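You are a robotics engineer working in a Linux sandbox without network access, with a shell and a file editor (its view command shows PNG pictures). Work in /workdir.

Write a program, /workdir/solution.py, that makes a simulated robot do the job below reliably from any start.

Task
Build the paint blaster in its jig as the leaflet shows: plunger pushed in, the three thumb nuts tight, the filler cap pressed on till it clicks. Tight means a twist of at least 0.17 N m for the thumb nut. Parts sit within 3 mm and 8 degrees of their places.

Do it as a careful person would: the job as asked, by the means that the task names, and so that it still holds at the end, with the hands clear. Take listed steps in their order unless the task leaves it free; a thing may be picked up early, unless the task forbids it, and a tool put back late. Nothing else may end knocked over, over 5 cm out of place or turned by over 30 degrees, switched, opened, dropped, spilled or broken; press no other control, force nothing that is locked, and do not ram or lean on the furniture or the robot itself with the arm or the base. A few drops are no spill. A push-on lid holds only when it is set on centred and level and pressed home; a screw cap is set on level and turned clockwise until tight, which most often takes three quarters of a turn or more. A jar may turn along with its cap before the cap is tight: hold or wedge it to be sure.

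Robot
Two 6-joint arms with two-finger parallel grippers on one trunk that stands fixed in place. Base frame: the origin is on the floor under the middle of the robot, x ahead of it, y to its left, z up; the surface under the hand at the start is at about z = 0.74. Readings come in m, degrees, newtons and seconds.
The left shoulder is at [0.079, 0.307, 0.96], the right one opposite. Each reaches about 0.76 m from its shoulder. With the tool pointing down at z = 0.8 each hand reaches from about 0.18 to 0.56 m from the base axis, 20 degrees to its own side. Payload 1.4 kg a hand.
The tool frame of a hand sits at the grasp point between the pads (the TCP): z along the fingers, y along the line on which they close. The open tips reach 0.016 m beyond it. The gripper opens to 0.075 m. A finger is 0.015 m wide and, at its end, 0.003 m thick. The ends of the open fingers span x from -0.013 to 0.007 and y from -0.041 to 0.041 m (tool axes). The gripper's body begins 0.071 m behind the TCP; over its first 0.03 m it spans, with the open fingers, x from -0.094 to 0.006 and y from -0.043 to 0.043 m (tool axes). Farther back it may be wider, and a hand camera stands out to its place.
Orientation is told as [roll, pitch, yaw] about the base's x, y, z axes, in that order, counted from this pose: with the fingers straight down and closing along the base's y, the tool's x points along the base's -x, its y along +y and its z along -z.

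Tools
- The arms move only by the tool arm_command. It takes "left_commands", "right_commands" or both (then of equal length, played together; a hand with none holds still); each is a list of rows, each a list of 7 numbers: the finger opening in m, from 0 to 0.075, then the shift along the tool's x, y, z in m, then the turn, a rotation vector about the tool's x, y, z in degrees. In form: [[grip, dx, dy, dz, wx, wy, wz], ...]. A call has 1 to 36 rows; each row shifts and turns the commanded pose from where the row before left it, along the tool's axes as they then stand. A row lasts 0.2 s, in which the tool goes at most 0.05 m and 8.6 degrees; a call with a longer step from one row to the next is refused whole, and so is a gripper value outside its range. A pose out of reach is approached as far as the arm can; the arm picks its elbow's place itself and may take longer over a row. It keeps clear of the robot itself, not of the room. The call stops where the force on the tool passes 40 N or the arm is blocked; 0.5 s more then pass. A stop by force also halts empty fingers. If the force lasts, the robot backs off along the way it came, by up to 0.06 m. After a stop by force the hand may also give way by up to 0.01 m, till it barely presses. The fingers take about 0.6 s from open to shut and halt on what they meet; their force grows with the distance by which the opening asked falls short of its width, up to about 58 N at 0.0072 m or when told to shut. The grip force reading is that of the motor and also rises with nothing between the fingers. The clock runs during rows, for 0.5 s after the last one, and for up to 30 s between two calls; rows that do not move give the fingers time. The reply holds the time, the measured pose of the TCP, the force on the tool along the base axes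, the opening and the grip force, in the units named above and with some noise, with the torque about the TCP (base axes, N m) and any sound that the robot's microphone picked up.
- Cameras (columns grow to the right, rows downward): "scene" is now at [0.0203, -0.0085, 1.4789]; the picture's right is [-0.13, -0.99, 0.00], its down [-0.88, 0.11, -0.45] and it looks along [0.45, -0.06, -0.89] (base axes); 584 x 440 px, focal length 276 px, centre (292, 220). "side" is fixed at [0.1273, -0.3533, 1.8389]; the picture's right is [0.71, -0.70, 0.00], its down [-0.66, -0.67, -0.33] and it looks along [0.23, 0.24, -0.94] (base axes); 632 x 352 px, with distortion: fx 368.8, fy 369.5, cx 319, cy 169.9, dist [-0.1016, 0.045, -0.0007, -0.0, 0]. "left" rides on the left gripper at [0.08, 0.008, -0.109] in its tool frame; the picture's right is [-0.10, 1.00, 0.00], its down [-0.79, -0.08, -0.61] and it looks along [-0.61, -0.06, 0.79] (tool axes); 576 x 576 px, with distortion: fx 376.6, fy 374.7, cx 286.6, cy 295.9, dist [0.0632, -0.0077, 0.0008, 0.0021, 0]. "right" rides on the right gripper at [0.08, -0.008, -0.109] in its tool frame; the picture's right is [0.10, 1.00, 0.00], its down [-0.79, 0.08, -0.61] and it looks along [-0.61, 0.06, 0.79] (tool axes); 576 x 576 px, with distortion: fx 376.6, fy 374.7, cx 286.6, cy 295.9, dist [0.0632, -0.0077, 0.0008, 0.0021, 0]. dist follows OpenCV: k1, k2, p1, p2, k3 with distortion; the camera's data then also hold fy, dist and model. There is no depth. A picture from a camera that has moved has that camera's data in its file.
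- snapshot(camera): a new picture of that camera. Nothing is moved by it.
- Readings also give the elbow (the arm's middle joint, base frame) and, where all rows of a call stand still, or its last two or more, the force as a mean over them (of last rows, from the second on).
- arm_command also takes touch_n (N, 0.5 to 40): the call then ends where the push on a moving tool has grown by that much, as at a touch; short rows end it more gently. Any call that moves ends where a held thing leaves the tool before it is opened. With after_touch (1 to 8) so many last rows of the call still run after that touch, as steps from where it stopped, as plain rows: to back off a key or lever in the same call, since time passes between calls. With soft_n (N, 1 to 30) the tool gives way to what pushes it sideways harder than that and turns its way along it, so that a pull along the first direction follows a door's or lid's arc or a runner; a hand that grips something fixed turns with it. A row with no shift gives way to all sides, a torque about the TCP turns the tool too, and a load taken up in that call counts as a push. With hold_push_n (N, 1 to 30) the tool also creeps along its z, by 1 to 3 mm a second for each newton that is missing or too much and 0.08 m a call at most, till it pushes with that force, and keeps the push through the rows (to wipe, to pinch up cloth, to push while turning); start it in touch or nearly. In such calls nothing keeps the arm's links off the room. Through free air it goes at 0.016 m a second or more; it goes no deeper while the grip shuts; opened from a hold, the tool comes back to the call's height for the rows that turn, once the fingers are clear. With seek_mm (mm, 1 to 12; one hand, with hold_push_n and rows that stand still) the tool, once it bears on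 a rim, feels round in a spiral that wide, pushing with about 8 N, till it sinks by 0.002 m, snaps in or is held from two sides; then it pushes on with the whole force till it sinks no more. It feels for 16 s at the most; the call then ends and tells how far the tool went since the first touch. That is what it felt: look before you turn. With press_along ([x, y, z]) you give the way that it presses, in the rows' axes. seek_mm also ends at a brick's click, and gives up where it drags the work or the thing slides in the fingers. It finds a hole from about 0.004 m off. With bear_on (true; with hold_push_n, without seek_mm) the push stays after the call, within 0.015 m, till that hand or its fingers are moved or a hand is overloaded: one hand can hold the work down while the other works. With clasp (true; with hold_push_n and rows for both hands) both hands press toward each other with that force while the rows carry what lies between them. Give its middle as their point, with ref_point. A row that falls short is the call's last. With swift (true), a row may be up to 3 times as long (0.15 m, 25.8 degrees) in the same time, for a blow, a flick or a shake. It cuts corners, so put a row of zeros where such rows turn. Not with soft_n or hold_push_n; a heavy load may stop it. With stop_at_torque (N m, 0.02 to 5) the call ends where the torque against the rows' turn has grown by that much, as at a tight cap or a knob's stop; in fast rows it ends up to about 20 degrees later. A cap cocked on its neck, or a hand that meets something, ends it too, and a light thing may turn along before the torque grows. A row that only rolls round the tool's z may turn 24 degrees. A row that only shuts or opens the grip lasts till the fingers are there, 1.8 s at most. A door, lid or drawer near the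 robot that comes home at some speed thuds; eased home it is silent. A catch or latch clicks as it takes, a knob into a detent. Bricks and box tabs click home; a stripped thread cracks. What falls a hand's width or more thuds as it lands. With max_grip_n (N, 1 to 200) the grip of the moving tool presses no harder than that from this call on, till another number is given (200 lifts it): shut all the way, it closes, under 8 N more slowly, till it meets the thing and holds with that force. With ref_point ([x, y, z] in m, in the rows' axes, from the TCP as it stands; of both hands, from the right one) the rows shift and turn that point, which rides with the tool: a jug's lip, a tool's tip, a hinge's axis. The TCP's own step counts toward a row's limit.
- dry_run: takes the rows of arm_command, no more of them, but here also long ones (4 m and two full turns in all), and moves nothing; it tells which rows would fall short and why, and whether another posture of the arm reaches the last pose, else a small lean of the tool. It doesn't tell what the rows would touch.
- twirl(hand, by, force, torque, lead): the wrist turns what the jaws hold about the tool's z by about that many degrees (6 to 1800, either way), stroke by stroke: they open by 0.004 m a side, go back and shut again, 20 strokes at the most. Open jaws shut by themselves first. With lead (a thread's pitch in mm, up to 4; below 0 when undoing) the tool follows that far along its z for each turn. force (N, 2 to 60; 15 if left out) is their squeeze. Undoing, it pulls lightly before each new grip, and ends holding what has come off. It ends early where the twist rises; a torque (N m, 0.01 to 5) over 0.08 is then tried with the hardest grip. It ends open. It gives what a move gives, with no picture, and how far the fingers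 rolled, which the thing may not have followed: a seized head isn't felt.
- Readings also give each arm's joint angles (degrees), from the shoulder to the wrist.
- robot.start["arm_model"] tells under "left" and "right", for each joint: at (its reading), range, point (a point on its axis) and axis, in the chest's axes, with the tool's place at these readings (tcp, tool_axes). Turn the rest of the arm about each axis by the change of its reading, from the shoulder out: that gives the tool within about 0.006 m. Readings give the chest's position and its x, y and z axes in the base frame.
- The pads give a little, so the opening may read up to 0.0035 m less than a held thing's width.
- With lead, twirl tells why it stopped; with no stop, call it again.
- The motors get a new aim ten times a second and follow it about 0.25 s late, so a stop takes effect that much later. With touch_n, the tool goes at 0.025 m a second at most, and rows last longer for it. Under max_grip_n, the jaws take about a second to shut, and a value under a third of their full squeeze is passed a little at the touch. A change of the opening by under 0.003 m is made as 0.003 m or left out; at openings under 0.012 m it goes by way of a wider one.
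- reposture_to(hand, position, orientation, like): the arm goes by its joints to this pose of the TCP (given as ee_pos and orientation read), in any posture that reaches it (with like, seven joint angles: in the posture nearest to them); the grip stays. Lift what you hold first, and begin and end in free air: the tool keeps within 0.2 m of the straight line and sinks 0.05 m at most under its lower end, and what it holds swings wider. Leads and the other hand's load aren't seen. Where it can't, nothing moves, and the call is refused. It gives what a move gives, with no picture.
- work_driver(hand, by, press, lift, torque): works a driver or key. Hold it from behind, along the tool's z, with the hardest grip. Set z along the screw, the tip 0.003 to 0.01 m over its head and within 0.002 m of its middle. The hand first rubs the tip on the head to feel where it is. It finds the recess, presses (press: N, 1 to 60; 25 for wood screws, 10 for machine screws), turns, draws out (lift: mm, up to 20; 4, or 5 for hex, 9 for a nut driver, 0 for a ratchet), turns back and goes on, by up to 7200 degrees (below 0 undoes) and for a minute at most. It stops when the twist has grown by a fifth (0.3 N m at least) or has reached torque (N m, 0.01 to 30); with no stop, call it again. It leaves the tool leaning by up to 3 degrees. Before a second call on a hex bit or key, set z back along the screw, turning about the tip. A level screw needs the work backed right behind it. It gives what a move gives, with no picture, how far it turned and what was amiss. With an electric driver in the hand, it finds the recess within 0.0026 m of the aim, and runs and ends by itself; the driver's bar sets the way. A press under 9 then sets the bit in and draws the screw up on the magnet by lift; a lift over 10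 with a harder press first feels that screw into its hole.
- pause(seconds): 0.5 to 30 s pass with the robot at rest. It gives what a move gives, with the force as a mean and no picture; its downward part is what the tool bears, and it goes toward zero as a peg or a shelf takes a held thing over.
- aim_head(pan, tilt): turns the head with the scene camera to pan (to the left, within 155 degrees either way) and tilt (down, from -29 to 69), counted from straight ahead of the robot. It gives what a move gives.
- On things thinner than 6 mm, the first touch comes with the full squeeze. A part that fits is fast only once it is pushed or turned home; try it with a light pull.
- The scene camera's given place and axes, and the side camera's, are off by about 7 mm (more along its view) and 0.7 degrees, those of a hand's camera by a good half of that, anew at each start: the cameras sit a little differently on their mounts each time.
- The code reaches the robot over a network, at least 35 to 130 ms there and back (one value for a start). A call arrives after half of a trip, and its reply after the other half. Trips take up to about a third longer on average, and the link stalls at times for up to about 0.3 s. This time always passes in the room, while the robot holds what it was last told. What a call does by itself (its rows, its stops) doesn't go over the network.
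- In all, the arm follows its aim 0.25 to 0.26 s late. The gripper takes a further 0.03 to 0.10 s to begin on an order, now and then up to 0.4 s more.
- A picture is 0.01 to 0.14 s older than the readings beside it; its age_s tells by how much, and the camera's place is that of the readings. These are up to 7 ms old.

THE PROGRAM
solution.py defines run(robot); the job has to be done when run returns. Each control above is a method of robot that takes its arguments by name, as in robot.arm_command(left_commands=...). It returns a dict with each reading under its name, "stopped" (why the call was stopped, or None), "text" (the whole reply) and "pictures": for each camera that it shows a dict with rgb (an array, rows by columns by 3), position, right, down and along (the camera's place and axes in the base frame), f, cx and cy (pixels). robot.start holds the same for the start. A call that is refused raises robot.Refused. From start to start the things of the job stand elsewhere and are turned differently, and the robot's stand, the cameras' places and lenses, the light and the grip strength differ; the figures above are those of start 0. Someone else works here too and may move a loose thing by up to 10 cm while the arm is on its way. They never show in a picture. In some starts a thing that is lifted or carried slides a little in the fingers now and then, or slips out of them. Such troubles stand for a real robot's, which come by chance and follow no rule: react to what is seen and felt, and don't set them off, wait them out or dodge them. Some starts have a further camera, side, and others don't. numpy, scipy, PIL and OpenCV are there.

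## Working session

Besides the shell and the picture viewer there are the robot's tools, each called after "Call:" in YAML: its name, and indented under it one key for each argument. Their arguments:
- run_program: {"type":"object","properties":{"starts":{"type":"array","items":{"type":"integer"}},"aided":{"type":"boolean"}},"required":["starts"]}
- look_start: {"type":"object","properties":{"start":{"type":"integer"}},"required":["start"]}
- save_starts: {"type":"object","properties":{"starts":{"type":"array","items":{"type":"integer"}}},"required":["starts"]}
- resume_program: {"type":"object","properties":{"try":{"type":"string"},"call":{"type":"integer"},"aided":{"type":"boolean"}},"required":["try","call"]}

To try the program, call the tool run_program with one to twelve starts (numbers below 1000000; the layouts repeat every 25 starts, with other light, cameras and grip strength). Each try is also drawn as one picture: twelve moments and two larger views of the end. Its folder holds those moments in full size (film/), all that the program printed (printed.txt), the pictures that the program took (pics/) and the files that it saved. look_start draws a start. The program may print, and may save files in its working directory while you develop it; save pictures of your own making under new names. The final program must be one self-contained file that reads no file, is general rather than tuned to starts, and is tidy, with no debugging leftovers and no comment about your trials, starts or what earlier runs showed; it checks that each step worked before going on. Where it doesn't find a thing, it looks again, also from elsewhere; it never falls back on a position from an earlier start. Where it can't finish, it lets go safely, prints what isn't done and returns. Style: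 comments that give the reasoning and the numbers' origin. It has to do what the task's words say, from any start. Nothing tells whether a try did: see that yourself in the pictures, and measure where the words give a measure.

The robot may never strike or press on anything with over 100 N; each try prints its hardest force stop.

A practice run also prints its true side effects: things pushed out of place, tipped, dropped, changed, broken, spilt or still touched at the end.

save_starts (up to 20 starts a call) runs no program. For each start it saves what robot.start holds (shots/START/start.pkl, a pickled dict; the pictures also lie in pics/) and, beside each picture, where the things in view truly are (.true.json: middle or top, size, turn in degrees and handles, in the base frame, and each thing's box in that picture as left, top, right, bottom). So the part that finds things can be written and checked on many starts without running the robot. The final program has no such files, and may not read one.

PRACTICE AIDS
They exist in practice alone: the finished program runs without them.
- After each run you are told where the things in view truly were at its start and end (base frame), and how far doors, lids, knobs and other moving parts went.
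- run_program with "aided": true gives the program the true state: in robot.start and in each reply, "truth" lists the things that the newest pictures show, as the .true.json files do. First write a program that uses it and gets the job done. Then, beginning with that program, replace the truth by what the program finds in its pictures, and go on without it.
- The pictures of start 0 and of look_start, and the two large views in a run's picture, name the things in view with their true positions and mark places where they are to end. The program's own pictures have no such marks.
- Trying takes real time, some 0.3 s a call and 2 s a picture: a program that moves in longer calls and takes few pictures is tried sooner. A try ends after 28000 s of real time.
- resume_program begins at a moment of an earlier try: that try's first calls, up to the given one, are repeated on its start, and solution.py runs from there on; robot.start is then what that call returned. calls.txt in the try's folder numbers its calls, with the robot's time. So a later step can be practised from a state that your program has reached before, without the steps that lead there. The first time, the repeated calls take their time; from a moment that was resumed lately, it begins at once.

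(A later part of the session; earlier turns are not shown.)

```bash
cd /workdir; ls; wc -l src/*; ls dev; ls runs 2>/dev/null | tail -5
```

```text
bak
dev
pics
runs
shots
solution.py
src
start0
tmp
   143 src/a_geom.py
   430 src/b_vision.py
   169 src/c_models.py
   240 src/d_arm.py
   228 src/e_bench.py
   183 src/f_find.py
   220 src/g_plan.py
   370 src/h_handle.py
    81 src/i_job.py
  2064 total
P
R
ba.py
build.py
cam.py
cmp.py
ed.py
err2.py
errfit.py
exp_base.py
fin.py
fingerfit.py
fric.py
hooks.py
kin.py
lib.py
mem.py
mont.py
nuts.py
old_vision.py
p.py
partfit.py
parts_data.py
prof.py
rect.py
replay.py
rest.py
shellfit.py
shellfit2.py
slid.py
stiff.py
sweep.py
t.py
t2.py
t3.py
t4.py
t5.py
t6.py
tr.py
truth.py
x_fric.py
x_full.py
x_keep.py
x_nut.py
x_stiff.py
x_survey.py
x_try.py
025_start107
025_start108
025_start112
025_start114
025_start124
```

```bash
cd /workdir; cat src/a_geom.py src/b_vision.py
```

```text
import collections
import contextlib
import functools
import itertools

import cv2
import numpy as np
from scipy.spatial.transform import Rotation

# ---------------------------------------------------------------------------------------------
# Geometry. All lengths are in mm and all poses are 4 x 4 matrices; only Arm talks in metres.
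# ---------------------------------------------------------------------------------------------
X, Y, Z = np.eye(3)


def unit(v):
    v = np.asarray(v, float)
    return v / np.maximum(np.linalg.norm(v, axis=-1, keepdims=True), 1e-12)


def rot(v):
    """Rotation matrix of a rotation vector in radians."""
    return cv2.Rodrigues(np.array(v, float))[0]


def rotvec(R):
    return Rotation.from_matrix(R[:3, :3]).as_rotvec()


def pose(R=None, p=(0, 0, 0)):
    T = np.eye(4)
    T[:3, 3] = p
    if R is not None:
        T[:3, :3] = R
    return T


def shift(x=0.0, y=0.0, z=0.0):
    return pose(None, (x, y, z))


def turn(axis, degrees):
    return pose(rot(unit(axis) * np.radians(degrees)))


def flat(x, y, z, yaw):
    return shift(x, y, z) @ turn(Z, yaw)


def inv(T):
    return pose(T[:3, :3].T, -T[:3, :3].T @ T[:3, 3])


def apply(T, P):
    return np.asarray(P, float) @ T[:3, :3].T + T[:3, 3]


def twist(v):
    """The pose of a small motion: a shift in mm, then a rotation vector in radians."""
    return pose(rot(v[3:]), v[:3])


def untwist(T):
    return np.r_[T[:3, 3], rotvec(T)]


def yaw_of(T):
    return np.degrees(np.arctan2(T[1, 0], T[0, 0]))


def tilt_of(T):
    return np.degrees(np.arccos(np.clip(T[2, 2], -1, 1)))


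def wrap(degrees, period=360.0):
    return (degrees + period / 2) % period - period / 2


def gap(A, B):
    """Distance in mm and angle in degrees between two poses."""
    d = untwist(inv(A) @ B)
    return np.linalg.norm(d[:3]), np.degrees(np.linalg.norm(d[3:]))


def square_up(R):
    u, _, vt = np.linalg.svd(np.array(R, float))
    return u @ vt


# A solid is convex and given as a stack of rings of points: an array (rings, corners, 3).
def prism(outline, z0, z1):
    o = np.array(outline, float)
    return np.array([np.c_[o, np.full(len(o), z)] for z in (z0, z1)])


def box(x0, x1, y0, y1, z0, z1):
    return prism([(x0, y0), (x1, y0), (x1, y1), (x0, y1)], z0, z1)


def lathe(x, y, profile, n=16, phase=0.0):
    """Round solid about a vertical axis; the profile lists (radius, height)."""
    a = (np.arange(n) + phase) * 2 * np.pi / n
    return np.array([np.c_[x + r * np.cos(a), y + r * np.sin(a), np.full(n, z)] for r, z in profile])


def post(x, y, r, z0, z1, n=16):
    return lathe(x, y, [(r, z0), (r, z1)], n)


def along_x(solid):
    """Lay a solid down, so that its z becomes x (and its x, y become y, z)."""
    return solid[..., [2, 0, 1]]


def inset(outline, d):
    o = np.array(outline, float)
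    t = unit(np.roll(o, -1, 0) - o)
    n = np.c_[-t[:, 1], t[:, 0]]
    m = np.roll(n, 1, 0)
    return o + d * (n + m) / (1 + (n * m).sum(1))[:, None]


def walls(outline, thick, z0, z1, notches=()):
    """Walls inside an anticlockwise outline. A notch is (side, axis, from, to, sill height)."""
    o, i = np.array(outline, float), inset(outline, thick)
    out = []
    for k in range(len(o)):
        k1 = (k + 1) % len(o)
        a, b = o[k], i[k]
        for _, axis, c0, c1, sill in [n for n in notches if n[0] == k]:
            for c, top in ((c0, z1), (c1, sill)):
                a1, b1 = a.copy(), b.copy()
                a1[axis] = b1[axis] = c
                out.append(prism([a, a1, b1, b], z0, top))
                a, b = a1, b1
        out.append(prism([a, o[k1], i[k1], b], z0, z1))
    return out


def pocket(x, y, dx, dy, z0, z1, thick, yaw=0.0):
    """Low walls round an opening of dx by dy with its middle at x, y."""
    a, b = dx / 2 + thick, dy / 2 + thick
    return [apply(flat(x, y, 0, yaw), s) for s in walls([(-a, -b), (a, -b), (a, b), (-a, b)], thick, z0, z1)]
# ---------------------------------------------------------------------------------------------
# Vision: bodies are modelled as convex solids, and their edges are laid over the pictures.
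# ---------------------------------------------------------------------------------------------
# Colours of upward faces as the cameras show them (RGB). They only predict the sign and the hue
# of the step across an edge. The last number is 0 where the brightness can't be foretold: metal
# mirrors the lamps, and white plastic is brighter or darker than the table as the shadows fall.
PAINTS = {
    'table': (178, 174, 160, 1), 'wood': (225, 185, 125, 1), 'teal': (35, 160, 148, 1),
    'blue': (45, 80, 205, 1), 'purple': (115, 45, 165, 1), 'white': (225, 220, 203, 0),
    'orange': (240, 115, 35, 1), 'red': (220, 45, 40, 1), 'pink': (240, 75, 135, 1),
    'yellow': (235, 205, 40, 1), 'black': (50, 50, 50, 1), 'hole': (10, 10, 10, 1),
    'metal': (125, 122, 118, 0), 'rod': (80, 80, 80, 1), 'finger': (48, 47, 44, 1),
}
PAINT_INDEX = {name: i for i, name in enumerate(PAINTS)}
PAINT_RGB = np.array([v[:3] for v in PAINTS.values()], float)
PAINT_SURE = np.array([v[3] for v in PAINTS.values()], bool)
# Brightness and two hue axes of the log of RGB. Shadows shift only the first.
OPPONENT = np.array([[1 / 3, 1 / 3, 1 / 3], [0.8, -0.8, 0], [0.5, 0.5, -1.0]], np.float32)


def tones(rgb):
    return np.log(np.asarray(rgb, np.float32) + 25) @ OPPONENT.T


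def disc(d):
    return cv2.getStructuringElement(cv2.MORPH_ELLIPSE, (int(d) | 1,) * 2)


# The clearances in mm that are told apart; below zero, bodies overlap.
MARGINS = (-2, 0, 1, 2, 3, 4, 6, 9, 13, 18, 25)


class Shape:
    """A body made of convex solids, with points along all its edges."""

    def __init__(self, items, step=2.0, rough=False):
        """items: (solid, name of its paint) pairs. A rough body is known by its texture alone."""
        verts, planes, edges = [], [], []
        for solid, _ in items:
            k, n = solid.shape[:2]
            idx = np.arange(k * n).reshape(k, n) + sum(map(len, verts))
            mid = solid.mean((0, 1))
            nxt = np.roll(solid, -1, 1)
            side = np.cross(nxt[1:] - solid[:-1], solid[1:] - nxt[:-1]).reshape(-1, 3)
            caps = [np.cross(solid[r] - mid, nxt[r] - mid).sum(0) for r in (0, -1)]
            at = np.vstack([((solid[1:] + nxt[:-1]) / 2).reshape(-1, 3), solid[0].mean(0), solid[-1].mean(0)])
            normal = unit(np.vstack([side] + caps))
            normal *= np.where(((at - mid) * normal).sum(1) < 0, -1, 1)[:, None]
            f0 = sum(map(len, planes))
            face = np.arange((k - 1) * n).reshape(k - 1, n) + f0
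            rings = np.vstack([np.full(n, f0 + (k - 1) * n), face, np.full(n, f0 + (k - 1) * n + 1)])
            for parts in ((idx, np.roll(idx, -1, 1), rings[:-1], rings[1:]),
                          (idx[:-1], idx[1:], np.roll(face, 1, 1), face)):
                edges.append(np.stack([a.ravel() for a in np.broadcast_arrays(*parts, len(verts))], 1))
            planes.append(np.c_[normal, -(at * normal).sum(1)])
            verts.append(solid.reshape(-1, 3))
        self.items, self.rough, self.cell = items, rough, step / 2.5
        self.paint = np.array([PAINT_INDEX[name] for _, name in items])
        self.verts, self.planes = np.vstack(verts), np.vstack(planes)
        self.faces = np.array([len(p) for p in planes])
        self.first_face = np.cumsum(self.faces) - self.faces
        self.first_vert = np.cumsum([0] + [len(v) for v in verts[:-1]])
        self.middle = (self.verts.min(0) + self.verts.max(0)) / 2
        self.radius = np.linalg.norm(self.verts - self.middle, axis=1).max()
        e = np.vstack(edges)
        length = np.linalg.norm(self.verts[e[:, 1]] - self.verts[e[:, 0]], axis=1)
        e, length = e[length > 0.3], length[length > 0.3]
        count = np.maximum(1, np.round(length / step)).astype(int)
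        self.frac = np.concatenate([(np.arange(c) + 0.5) / c for c in count])
        e, self.share = np.repeat(e, count, 0), np.repeat(length / count, count)
        a, b = self.verts[e[:, 0]], self.verts[e[:, 1]]
        self.ends, self.owner = e[:, :2], e[:, 4]
        self.points, self.tangents = a + (b - a) * self.frac[:, None], unit(b - a)
        self.n1, self.n2 = self.planes[e[:, 2], :3], self.planes[e[:, 3], :3]
        # Faces that meet at under 35 degrees are facets of something round: no crease shows.
        self.sharp = (self.n1 * self.n2).sum(1) < 0.82

    def depth_of(self, P):
        """How deep the points lie in the body; below zero outside, never more than they are away."""
        d = P @ self.planes[:, :3].T + self.planes[:, 3]
        return -np.maximum.reduceat(d, self.first_face, 1).min(1)

    def skin(self):
        """Points all over the surface, about a twelfth of each solid's size apart."""
        out = []
        for solid, _ in self.items:
            apart = max(1.5, np.ptp(solid, axis=(0, 1)).max() / 12)
            ends = [np.broadcast_to(ring.mean(0), solid[:1].shape) for ring in (solid[0], solid[-1])]
            P = np.concatenate([ends[0], solid, ends[1]])
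            # First from ring to ring, then round each ring.
            for closed in (False, True):
                P = np.concatenate([np.linspace(a, b, int(np.abs(b - a).max() / apart) + 1, endpoint=False)
                                    for a, b in zip(P, np.roll(P, -1, 0) if closed else P[1:])]).swapaxes(0, 1)
            P = P.reshape(-1, 3)
            out.append(P[np.unique(np.round(P / apart * 1.5), axis=0, return_index=True)[1]])
        return np.vstack(out + [self.verts])

    def roofs(self):
        """A map of the body's height, grown by each of the margins, and the place of its first cell."""
        corner = self.verts.min(0)[:2] - MARGINS[-1] - 2 * self.cell
        size = np.ceil((self.verts.max(0)[:2] + MARGINS[-1] + 2 * self.cell - corner) / self.cell).astype(int)
        grid = corner + self.cell * (np.indices(size).reshape(2, -1).T + 0.5)
        # Seen from 100 m above, the rays are as good as parallel.
        above, rays = pose(np.diag([1, -1, -1]), (0, 0, 1e5)), np.c_[grid * (1e-5, -1e-5), np.ones(len(grid))]
        depth = np.concatenate([cast([(self, above)], some)[0] for some in np.array_split(rays, 16)])
        roof = np.maximum(1e5 - depth, -1e3).reshape(size).astype(np.float32)
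        return np.dstack([(cv2.dilate if m > 0 else cv2.erode)(roof, disc(2 * round(abs(m) / self.cell))) + m
                          for m in MARGINS]), corner

    def roof_at(self, P):
        roofs, corner = self.roofs
        i, j = np.clip((P[:, :2] - corner) / self.cell, 0, np.array(roofs.shape[:2]) - 1).astype(int).T
        return roofs[i, j]

    def room(self, P):
        """The largest margin that the points keep from the body as they come down on it from above."""
        P = P[P[:, 2] < self.verts[:, 2].max() + MARGINS[-1]]
        free = (self.roof_at(P) < P[:, 2:]).all(0).sum()
        return MARGINS[free - 1] if free else -5


def cast(bodies, rays):
    """First hits of camera rays (z = 1) on (shape, pose in the camera) pairs.

    Gives the depth, the face's normal, the paint and the index of the body (-1: none).
    """
    depth, normal = np.full(len(rays), np.inf), np.zeros((len(rays), 3))
    paint, who = np.zeros(len(rays), int), np.full(len(rays), -1)
    for index, (shape, T) in enumerate(bodies):
        V = apply(T, shape.verts)
        uv = V[:, :2] / np.maximum(V[:, 2:], 1e-3)
        lo, hi = np.minimum.reduceat(uv, shape.first_vert), np.maximum.reduceat(uv, shape.first_vert)
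        near = np.nonzero(((rays[:, :2] >= lo.min(0)) & (rays[:, :2] <= hi.max(0))).all(1))[0]
        u, v = rays[near, :1], rays[near, 1:2]
        r, s = np.nonzero((u >= lo[:, 0]) & (u <= hi[:, 0]) & (v >= lo[:, 1]) & (v <= hi[:, 1]))
        if not len(r):
            continue
        r, count = near[r], shape.faces[s]
        start = np.cumsum(count) - count
        face = np.repeat(shape.first_face[s] - start, count) + np.arange(count.sum())
        n = shape.planes[:, :3] @ T[:3, :3].T
        d = shape.planes[:, 3] - n @ T[:3, 3]
        rate = n[face, 0] * np.repeat(rays[r, 0], count) + n[face, 1] * np.repeat(rays[r, 1], count) + n[face, 2]
        t = -d[face] / np.where(np.abs(rate) < 1e-9, 1e-9, rate)
        inward = rate <= -1e-9
        enter = np.maximum.reduceat(np.where(inward, t, -np.inf), start)
        leave = np.minimum.reduceat(np.where(inward, np.inf, t), start)
        entry = np.maximum.reduceat(np.where(t == np.repeat(enter, count), face, 0), start)
        hit = np.nonzero((enter < leave) & (enter > 0) & (enter < depth[r]))[0]
        hit = hit[np.argsort(-enter[hit])]
        depth[r[hit]], normal[r[hit]] = enter[hit], n[entry[hit]]
        paint[r[hit]], who[r[hit]] = shape.paint[s[hit]], index
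    return depth, normal, paint, who


class Picture:
    """One picture with its lens. `cam` is the camera's pose: as told at first, then as corrected."""

    def __init__(self, data):
        self.rgb = np.asarray(data['rgb'])
        self.size = np.array(self.rgb.shape[1::-1])
        self.f = np.array([data['f'], data.get('fy') or data['f']], float)
        self.c = np.array([data['cx'], data['cy']], float)
        self.dist = np.zeros(5) if data.get('dist') is None else np.array(data['dist'], float)
        axes = np.array([data['right'], data['down'], data['along']], float).T
        self.cam = self.told = pose(square_up(axes), np.array(data['position']) * 1000)

    def project(self, P):
        """Pixels of points given in the camera's frame."""
        z = np.maximum(P[..., 2], 1)
        x, y = P[..., 0] / z, P[..., 1] / z
        r = np.minimum(x * x + y * y, 2.5)
        k1, k2, p1, p2, k3 = self.dist
        g = 1 + r * (k1 + r * (k2 + r * k3))
        return np.stack([x * g + 2 * p1 * x * y + p2 * (r + 2 * x * x),
                         y * g + p1 * (r + 2 * y * y) + 2 * p2 * x * y], -1) * self.f + self.c

    def pixels(self, P):
        return self.project(apply(inv(self.cam), P))

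    def rays(self, px):
        K = np.array([[self.f[0], 0, self.c[0]], [0, self.f[1], self.c[1]], [0, 0, 1]])
        xy = cv2.undistortPoints(np.array(px, float).reshape(-1, 1, 2), K, self.dist).reshape(-1, 2)
        return np.c_[xy, np.ones(len(xy))]

    def on_level(self, px, z):
        """Where the pixels' rays meet the level z."""
        r = self.rays(px) @ self.cam[:3, :3].T
        return self.cam[:3, 3] + r * ((z - self.cam[2, 3]) / np.minimum(r[:, 2:], -1e-3))

    def inside(self, px, margin=3):
        return ((px > margin) & (px < self.size - 1 - margin)).all(-1)

    def scale(self, p):
        """Pixels to the mm at a point."""
        return self.f[0] / max(apply(inv(self.cam), p)[2], 20)

    @functools.lru_cache(8)
    def layer(self, blur, pitch=0):
        """The picture smoothed; with a pitch in pixels, bright just where it has stripes that fine."""
        image = self.rgb.astype(np.float32)
        if pitch:
            grey = np.log(cv2.GaussianBlur(image.mean(2), (0, 0), 0.6) + 25)
            lines = np.maximum(*(cv2.morphologyEx(grey, op, disc(pitch * 0.8 + 2))
                                 for op in (cv2.MORPH_TOPHAT, cv2.MORPH_BLACKHAT)))
            # The shell's rims are as fine as the spring's coils, but teal.
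            lines *= tones(cv2.GaussianBlur(image, (0, 0), 0.6))[..., 1] > -0.3
            lines = cv2.morphologyEx(np.clip((lines - 0.06) / 0.1, 0, 1), cv2.MORPH_CLOSE, disc(pitch * 1.2))
            image = np.dstack([60 + 100 * cv2.morphologyEx(lines, cv2.MORPH_OPEN, disc(pitch * 1.6))] * 3)
        return cv2.GaussianBlur(image, (0, 0), blur)


def sample(image, px):
    px = px.astype(np.float32)
    return cv2.remap(image, px[..., 0], px[..., 1], cv2.INTER_LINEAR, borderMode=cv2.BORDER_REPLICATE)


class Edges:
    """The edge points of one body that should show in a picture, and the colour step across each."""

    def __init__(self, pic, shape, T, others=(), most=600):
        self.pic, self.shape = pic, shape
        # The turns of the spring are 3.4 mm apart.
        self.pitch = max(2, round(3.4 * pic.scale(apply(T, shape.middle)))) if shape.rough else 0
        eye = inv(pic.cam)
        bodies = [(s, eye @ B) for s, B in [(shape, T)] + list(others)]
        T, up = bodies[0][1], eye[:3, 2]
        sight = inv(T)[:3, 3] - shape.points
        a, b = (sight * shape.n1).sum(1) > 0, (sight * shape.n2).sum(1) > 0
        i = np.nonzero((a != b) | (a & shape.sharp))[0]
        P = apply(T, shape.points[i])
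        keep = pic.inside(pic.project(P)) & (P[:, 2] > 20) & (np.hypot(P[:, 0], P[:, 1]) < 1.55 * P[:, 2])
        thin = max(1.0, keep.sum() / most)
        self.framed = keep.mean() if len(keep) else 0.0
        keep = np.nonzero(keep)[0][np.arange(0, keep.sum() - 0.5, thin).astype(int)]
        i, P = i[keep], P[keep]
        # Two rays pass a hair to either side of each point and tell what is seen there.
        across = np.cross(P, shape.tangents[i] @ T[:3, :3].T)
        slant = np.linalg.norm(across, axis=1) / np.linalg.norm(P, axis=1)
        both = np.vstack([P + 0.06 * unit(across), P - 0.06 * unit(across)])
        depth, normal, paint, who = (v.reshape((2, len(i)) + v.shape[1:]) for v in cast(bodies, both / both[:, 2:]))
        # Light comes from above: upright faces get about a third of what level ones get.
        normal[who < 0] = up
        shade = 0.38 + 0.62 * np.clip(normal @ up, -0.2, 1)
        look = tones(PAINT_RGB[paint] * shade[..., None])
        step = look[0] - look[1]
        self.outline = paint[0] != paint[1]
        if shape.rough:
            step = np.outer((who[0] == 0) * 1.0 - (who[1] == 0), X)
        # Shadows change the brightness and not the hue, so the hue leads wherever it changes.
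        coloured = np.linalg.norm(step[:, 1:], axis=1) > 0.3
        sure = PAINT_SURE[paint].all(0) | (paint == PAINT_INDEX['white']).all(0) | shape.rough
        self.gain = np.where(coloured[:, None], (0.3, 1, 1), 1)
        step *= self.gain
        step[~sure, 0] = 0
        # Seen at under 17 degrees, a glossy side mirrors what lies at its foot. Then the foot doesn't
        # show, and the upper edge shows in colours that can't be foretold.
        mirror = ((np.abs((normal * unit(P)).sum(2)) < 0.3) & (np.abs(normal @ up) < 0.5) & (who == 0)).any(0) & shape.sharp[i]
        foot = mirror & self.outline & (np.abs(shape.tangents[i] @ T[:3, :3].T @ up) < 0.5)
        sure &= ~mirror
        self.signed = (coloured & ~mirror) | (sure & (np.linalg.norm(step, axis=1) > 0.15))
        self.step, self.index = unit(step), i
        # An outline between two paints is a true step; a crease is rounded and only shaded.
        self.weight = np.where(self.outline, 1.0, 0.5) * np.minimum(
            thin * shape.share[i] * slant * pic.f[0] / P[:, 2] / 4, 1.5)
        hidden = depth.max(0) < P[:, 2] - 1.0
        self.clear = self.framed * (1 - (hidden & (who > 0).any(0)).sum() / max(len(i), 1))
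        shows = self.signed | (~sure & (self.outline | ((normal[0] * normal[1]).sum(1) < 0.82)))
        own = (who == 0).any(0) & ((who == 0) | (depth > P[:, 2] - 1.0)).all(0)
        self.only(~hidden & ~foot & own & (slant > 0.2) & shows)

    def only(self, keep):
        for name in ('index', 'step', 'gain', 'signed', 'outline', 'weight'):
            setattr(self, name, getattr(self, name)[keep])
        return self

    def lay(self, T):
        """The points' pixels, the normals there, and how a pixel moves as its point moves in the body."""
        T = inv(self.pic.cam) @ T
        P = apply(T, self.shape.points[self.index])
        px = self.pic.project(P)
        slope = np.stack([self.pic.project(P + 0.05 * T[:3, k]) - px for k in range(3)], 2) / 0.05
        t = unit(np.einsum('nij,nj->ni', slope, self.shape.tangents[self.index]))
        return px, np.c_[-t[:, 1], t[:, 0]], slope

    def likeness(self, rise):
        """How much of each rise (points, places, tones) is of the kind that the point expects."""
        rise = rise * self.gain[:, None].astype(np.float32)
        along = np.maximum(np.einsum('nsc,nc->ns', rise, self.step.astype(np.float32)), 0)
        whole = np.sqrt(np.einsum('nsc,nsc->ns', rise, rise)) + 1e-6
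        # Edges between two greys are faint; they count from half the strength on.
        return np.where(self.signed[:, None], along ** 3 / whole ** 2, 2 * whole)

    def match(self, T, reach):
        """Offsets in pixels to the like steps in the picture, sought about `reach` pixels round.

        Also gives how sure each is (0 to 1) and how it changes as the point moves in the body's axes.
        """
        px, n, slope = self.lay(T)
        coarse = max(1, round(reach / 3))
        image = self.pic.layer(0.6 * coarse, self.pitch)
        half = round(2.5 * reach / coarse + 2)
        s = np.arange(-half, half + 0.1, 0.5) * coarse
        line, t = px[:, None] + n[:, None] * s[:, None], n[:, None, ::-1] * (1, -1)
        v = sum(sample(image, line + k * t) for k in (-1.2, 0, 1.2)) / 3
        # Steps are taken relative to one level for each line: a log would pull them to the dark side.
        level = v[:, np.abs(s) <= reach + 1.5].mean(1, keepdims=True) + 25
        g = self.likeness(((v[:, 2:] - v[:, :-2]) / level) @ OPPONENT.T)
        left, mid, right = g[:, :-2], g[:, 1:-1], g[:, 2:]
        at = s[2:-2] + 0.25 * coarse * (left - right) / np.minimum(left - 2 * mid + right, -1e-9)
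        # Each peak votes by its strength (a step of 6% a pixel counts half) and by its nearness.
        vote = np.where((mid >= left) & (mid > right), mid ** 2 / (mid ** 2 + 0.06 ** 2), 0)
        at = np.where(vote > 0, at, 0)
        vote *= np.exp(-0.5 * (at / reach) ** 2)
        total = np.maximum(vote.sum(1), 1e-9)
        offset = (vote * at).sum(1) / total
        spread = (vote * (at - offset[:, None]) ** 2).sum(1) / total
        sure = np.minimum(total, 1) / (1 + spread / (0.4 + 0.25 * reach ** 2))
        return offset, sure, np.einsum('ni,nij->nj', n, slope)


def spread_of(mm, degrees):
    """Six standard deviations, in the units of a twist."""
    return np.r_[np.broadcast_to(mm, 3), np.radians(np.broadcast_to(degrees, 3))]


class Fit:
    """Draws a body's edges onto those in a picture, from coarse to fine.

    The body is expected at `prior`, give or take `spread` along and about the axes of `frame`.
    T is the pose found, score the share of its edges that the picture bears out, and info the
    information that the picture gives on a twist in that frame.
    """

    def __init__(self, pic, shape, T, spread, reach, others=(), frame=None, prior=None, most=600):
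        prior = T if prior is None else prior
        F = shift(*apply(prior, shape.middle)) if frame is None else frame
        self.prior, self.frame, self.prior_info = prior, F, np.diag(spread ** -2.0)
        self.sight = apply(inv(F), pic.cam[:3, 3]) - apply(inv(F) @ prior, shape.middle)
        self.T, self.score, self.info, self.clear, self.length = T, 0.0, np.zeros((6, 6)), 0.0, 0.0
        for reach in [r for r in (24, 16, 11, 7.5, 5, 3.3, 2.2, 1.5) if r <= reach] + [1.0]:
            edges = Edges(pic, shape, self.T, others, most)
            if reach > 3 and edges.outline.sum() > 12:
                edges.only(edges.outline)
            if len(edges.index) < 6:
                self.score = 0.0
                return
            for _ in range(3):
                offset, sure, G = edges.match(self.T, reach)
                B = inv(F) @ self.T
                G = G @ B[:3, :3].T
                J = np.c_[G, np.cross(apply(B, shape.points[edges.index]), G)]
                # The points' errors aren't independent: one of unit weight is taken as good to a pixel.
                w = sure * edges.weight / max(1.0, reach / 2) ** 2
                self.info = J.T @ (J * w[:, None])
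                away = untwist(B @ inv(prior) @ F)
                d = np.linalg.solve(self.info + self.prior_info, J.T @ (w * offset) - away / spread ** 2)
                self.T = F @ twist(d) @ B
            self.score = np.average(sure, weights=edges.weight)
            self.clear, self.length = edges.clear, 4 * edges.weight.sum()


def blend(fits, mm=0.0):
    """The pose on which fits with one prior agree, if each camera's place is known to that many mm.

    Blur lets a small body's size tell its distance only to 1.5%, so no fit has much say along its sight.
    """
    F, prior, info, pull = fits[0].frame, fits[0].prior, fits[0].prior_info, 0
    for fit in fits:
        doubt = np.pad(0.015 ** 2 * np.outer(fit.sight, fit.sight) + mm ** 2 * np.eye(3), (0, 3))
        share = np.linalg.inv(np.eye(6) + fit.info @ doubt)
        info = info + share @ fit.info
        pull = pull + share @ (fit.info + fit.prior_info) @ untwist(inv(F) @ fit.T @ inv(prior) @ F)
    return F @ twist(np.linalg.solve(info, pull)) @ inv(F) @ prior


def search(pic, shape, T, radius, turns, others=(), count=4, pivot=None, level=True):
    """The likeliest poses of a body that lies as at T, but shifted, turned and, unless level, a little tilted."""
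    middle = apply(T, shape.middle if pivot is None else pivot)
    scale = pic.scale(middle)
    # The grid is a 15th of the body's radius wide, but between 1.3 and 5 pixels.
    cell = np.clip(shape.radius * scale / 15, 1.3, 5)
    steps = np.arange(-round(radius * scale / cell), round(radius * scale / cell) + 1) * cell / scale
    grid = np.array([(x, y, 0) for x in steps for y in steps if np.hypot(x, y) <= radius + 1])
    eye, found, slopes = inv(pic.cam), [], None
    for angle in turns:
        B = shift(*middle) @ turn(Z, angle) @ shift(*-middle) @ T
        edges = Edges(pic, shape, B, most=160)
        if len(edges.index) < 8:
            continue
        if slopes is None:
            blur = round(cell * 0.6, 1)
            slopes = np.dstack(np.gradient(tones(pic.layer(blur, edges.pitch)) * (blur / 0.6) ** 0.5, axis=(1, 0)))
        n = edges.lay(B)[1].astype(np.float32)[:, None]
        px = pic.project(apply(eye @ B, shape.points[edges.index])[:, None] + grid @ eye[:3, :3].T)
        g = slopes[tuple(np.clip(px + 0.5, 0, pic.size - 1).astype(int).T[::-1].swapaxes(1, 2))]
        like = edges.likeness(g[..., :3] * n[..., :1] + g[..., 3:] * n[..., 1:])
        stray = edges.likeness(g[..., :3] * n[..., 1:] - g[..., 3:] * n[..., :1])
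        # A step counts if it runs along the edge, not across it.
        vote = like ** 2 / (like ** 2 + 6 * stray ** 2 + 0.04 ** 2) * pic.inside(px)
        score = edges.weight @ vote / edges.weight.sum()
        for k in np.argsort(-score)[:12]:
            found.append((score[k], shift(*grid[k]) @ B))
    best = []
    for _, B in sorted(found, key=lambda f: -f[0]):
        if all(np.abs(apply(B, shape.verts) - apply(C, shape.verts)).max() > 3.5 * cell / scale for C in best):
            best.append(B)
            if len(best) == count:
                break
    spread = spread_of((6, 6, 1.5), (0.7, 0.7, 8)) if level else spread_of((6, 6, 4), 8)
    return [Fit(pic, shape, B, spread, (1.7 if level else 3) * cell, others, most=250) for B in best]


def patches(mask):
    """The pixels of each connected patch of a mask, the largest first."""
    count, labels, stats, _ = cv2.connectedComponentsWithStats(mask.astype(np.uint8))
    return [np.argwhere(labels == k)[:, ::-1] for k in 1 + np.argsort(-stats[1:count, 4]) if stats[k, 4] >= 12]


def hued(pic, paint, table):
    """A mask of the pixels in that paint. The hue is counted from the table's, which undoes a colour cast."""
    hue = tones(pic.layer(0.6))[..., 1:]
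    hue = hue - np.median(hue[table], axis=0)
    like = (tones(PAINTS[paint][:3]) - tones(PAINTS['table'][:3]))[1:]
    along = hue @ like / (like @ like)
    # The nearest two paints, yellow and orange, are 21 degrees of hue apart.
    same = (along > 0.45) & (along < 1.9) & (hue @ unit(like) > np.cos(np.radians(19)) * np.linalg.norm(hue, axis=2))
    return cv2.morphologyEx(same.astype(np.uint8), cv2.MORPH_OPEN, disc(3)) > 0
```

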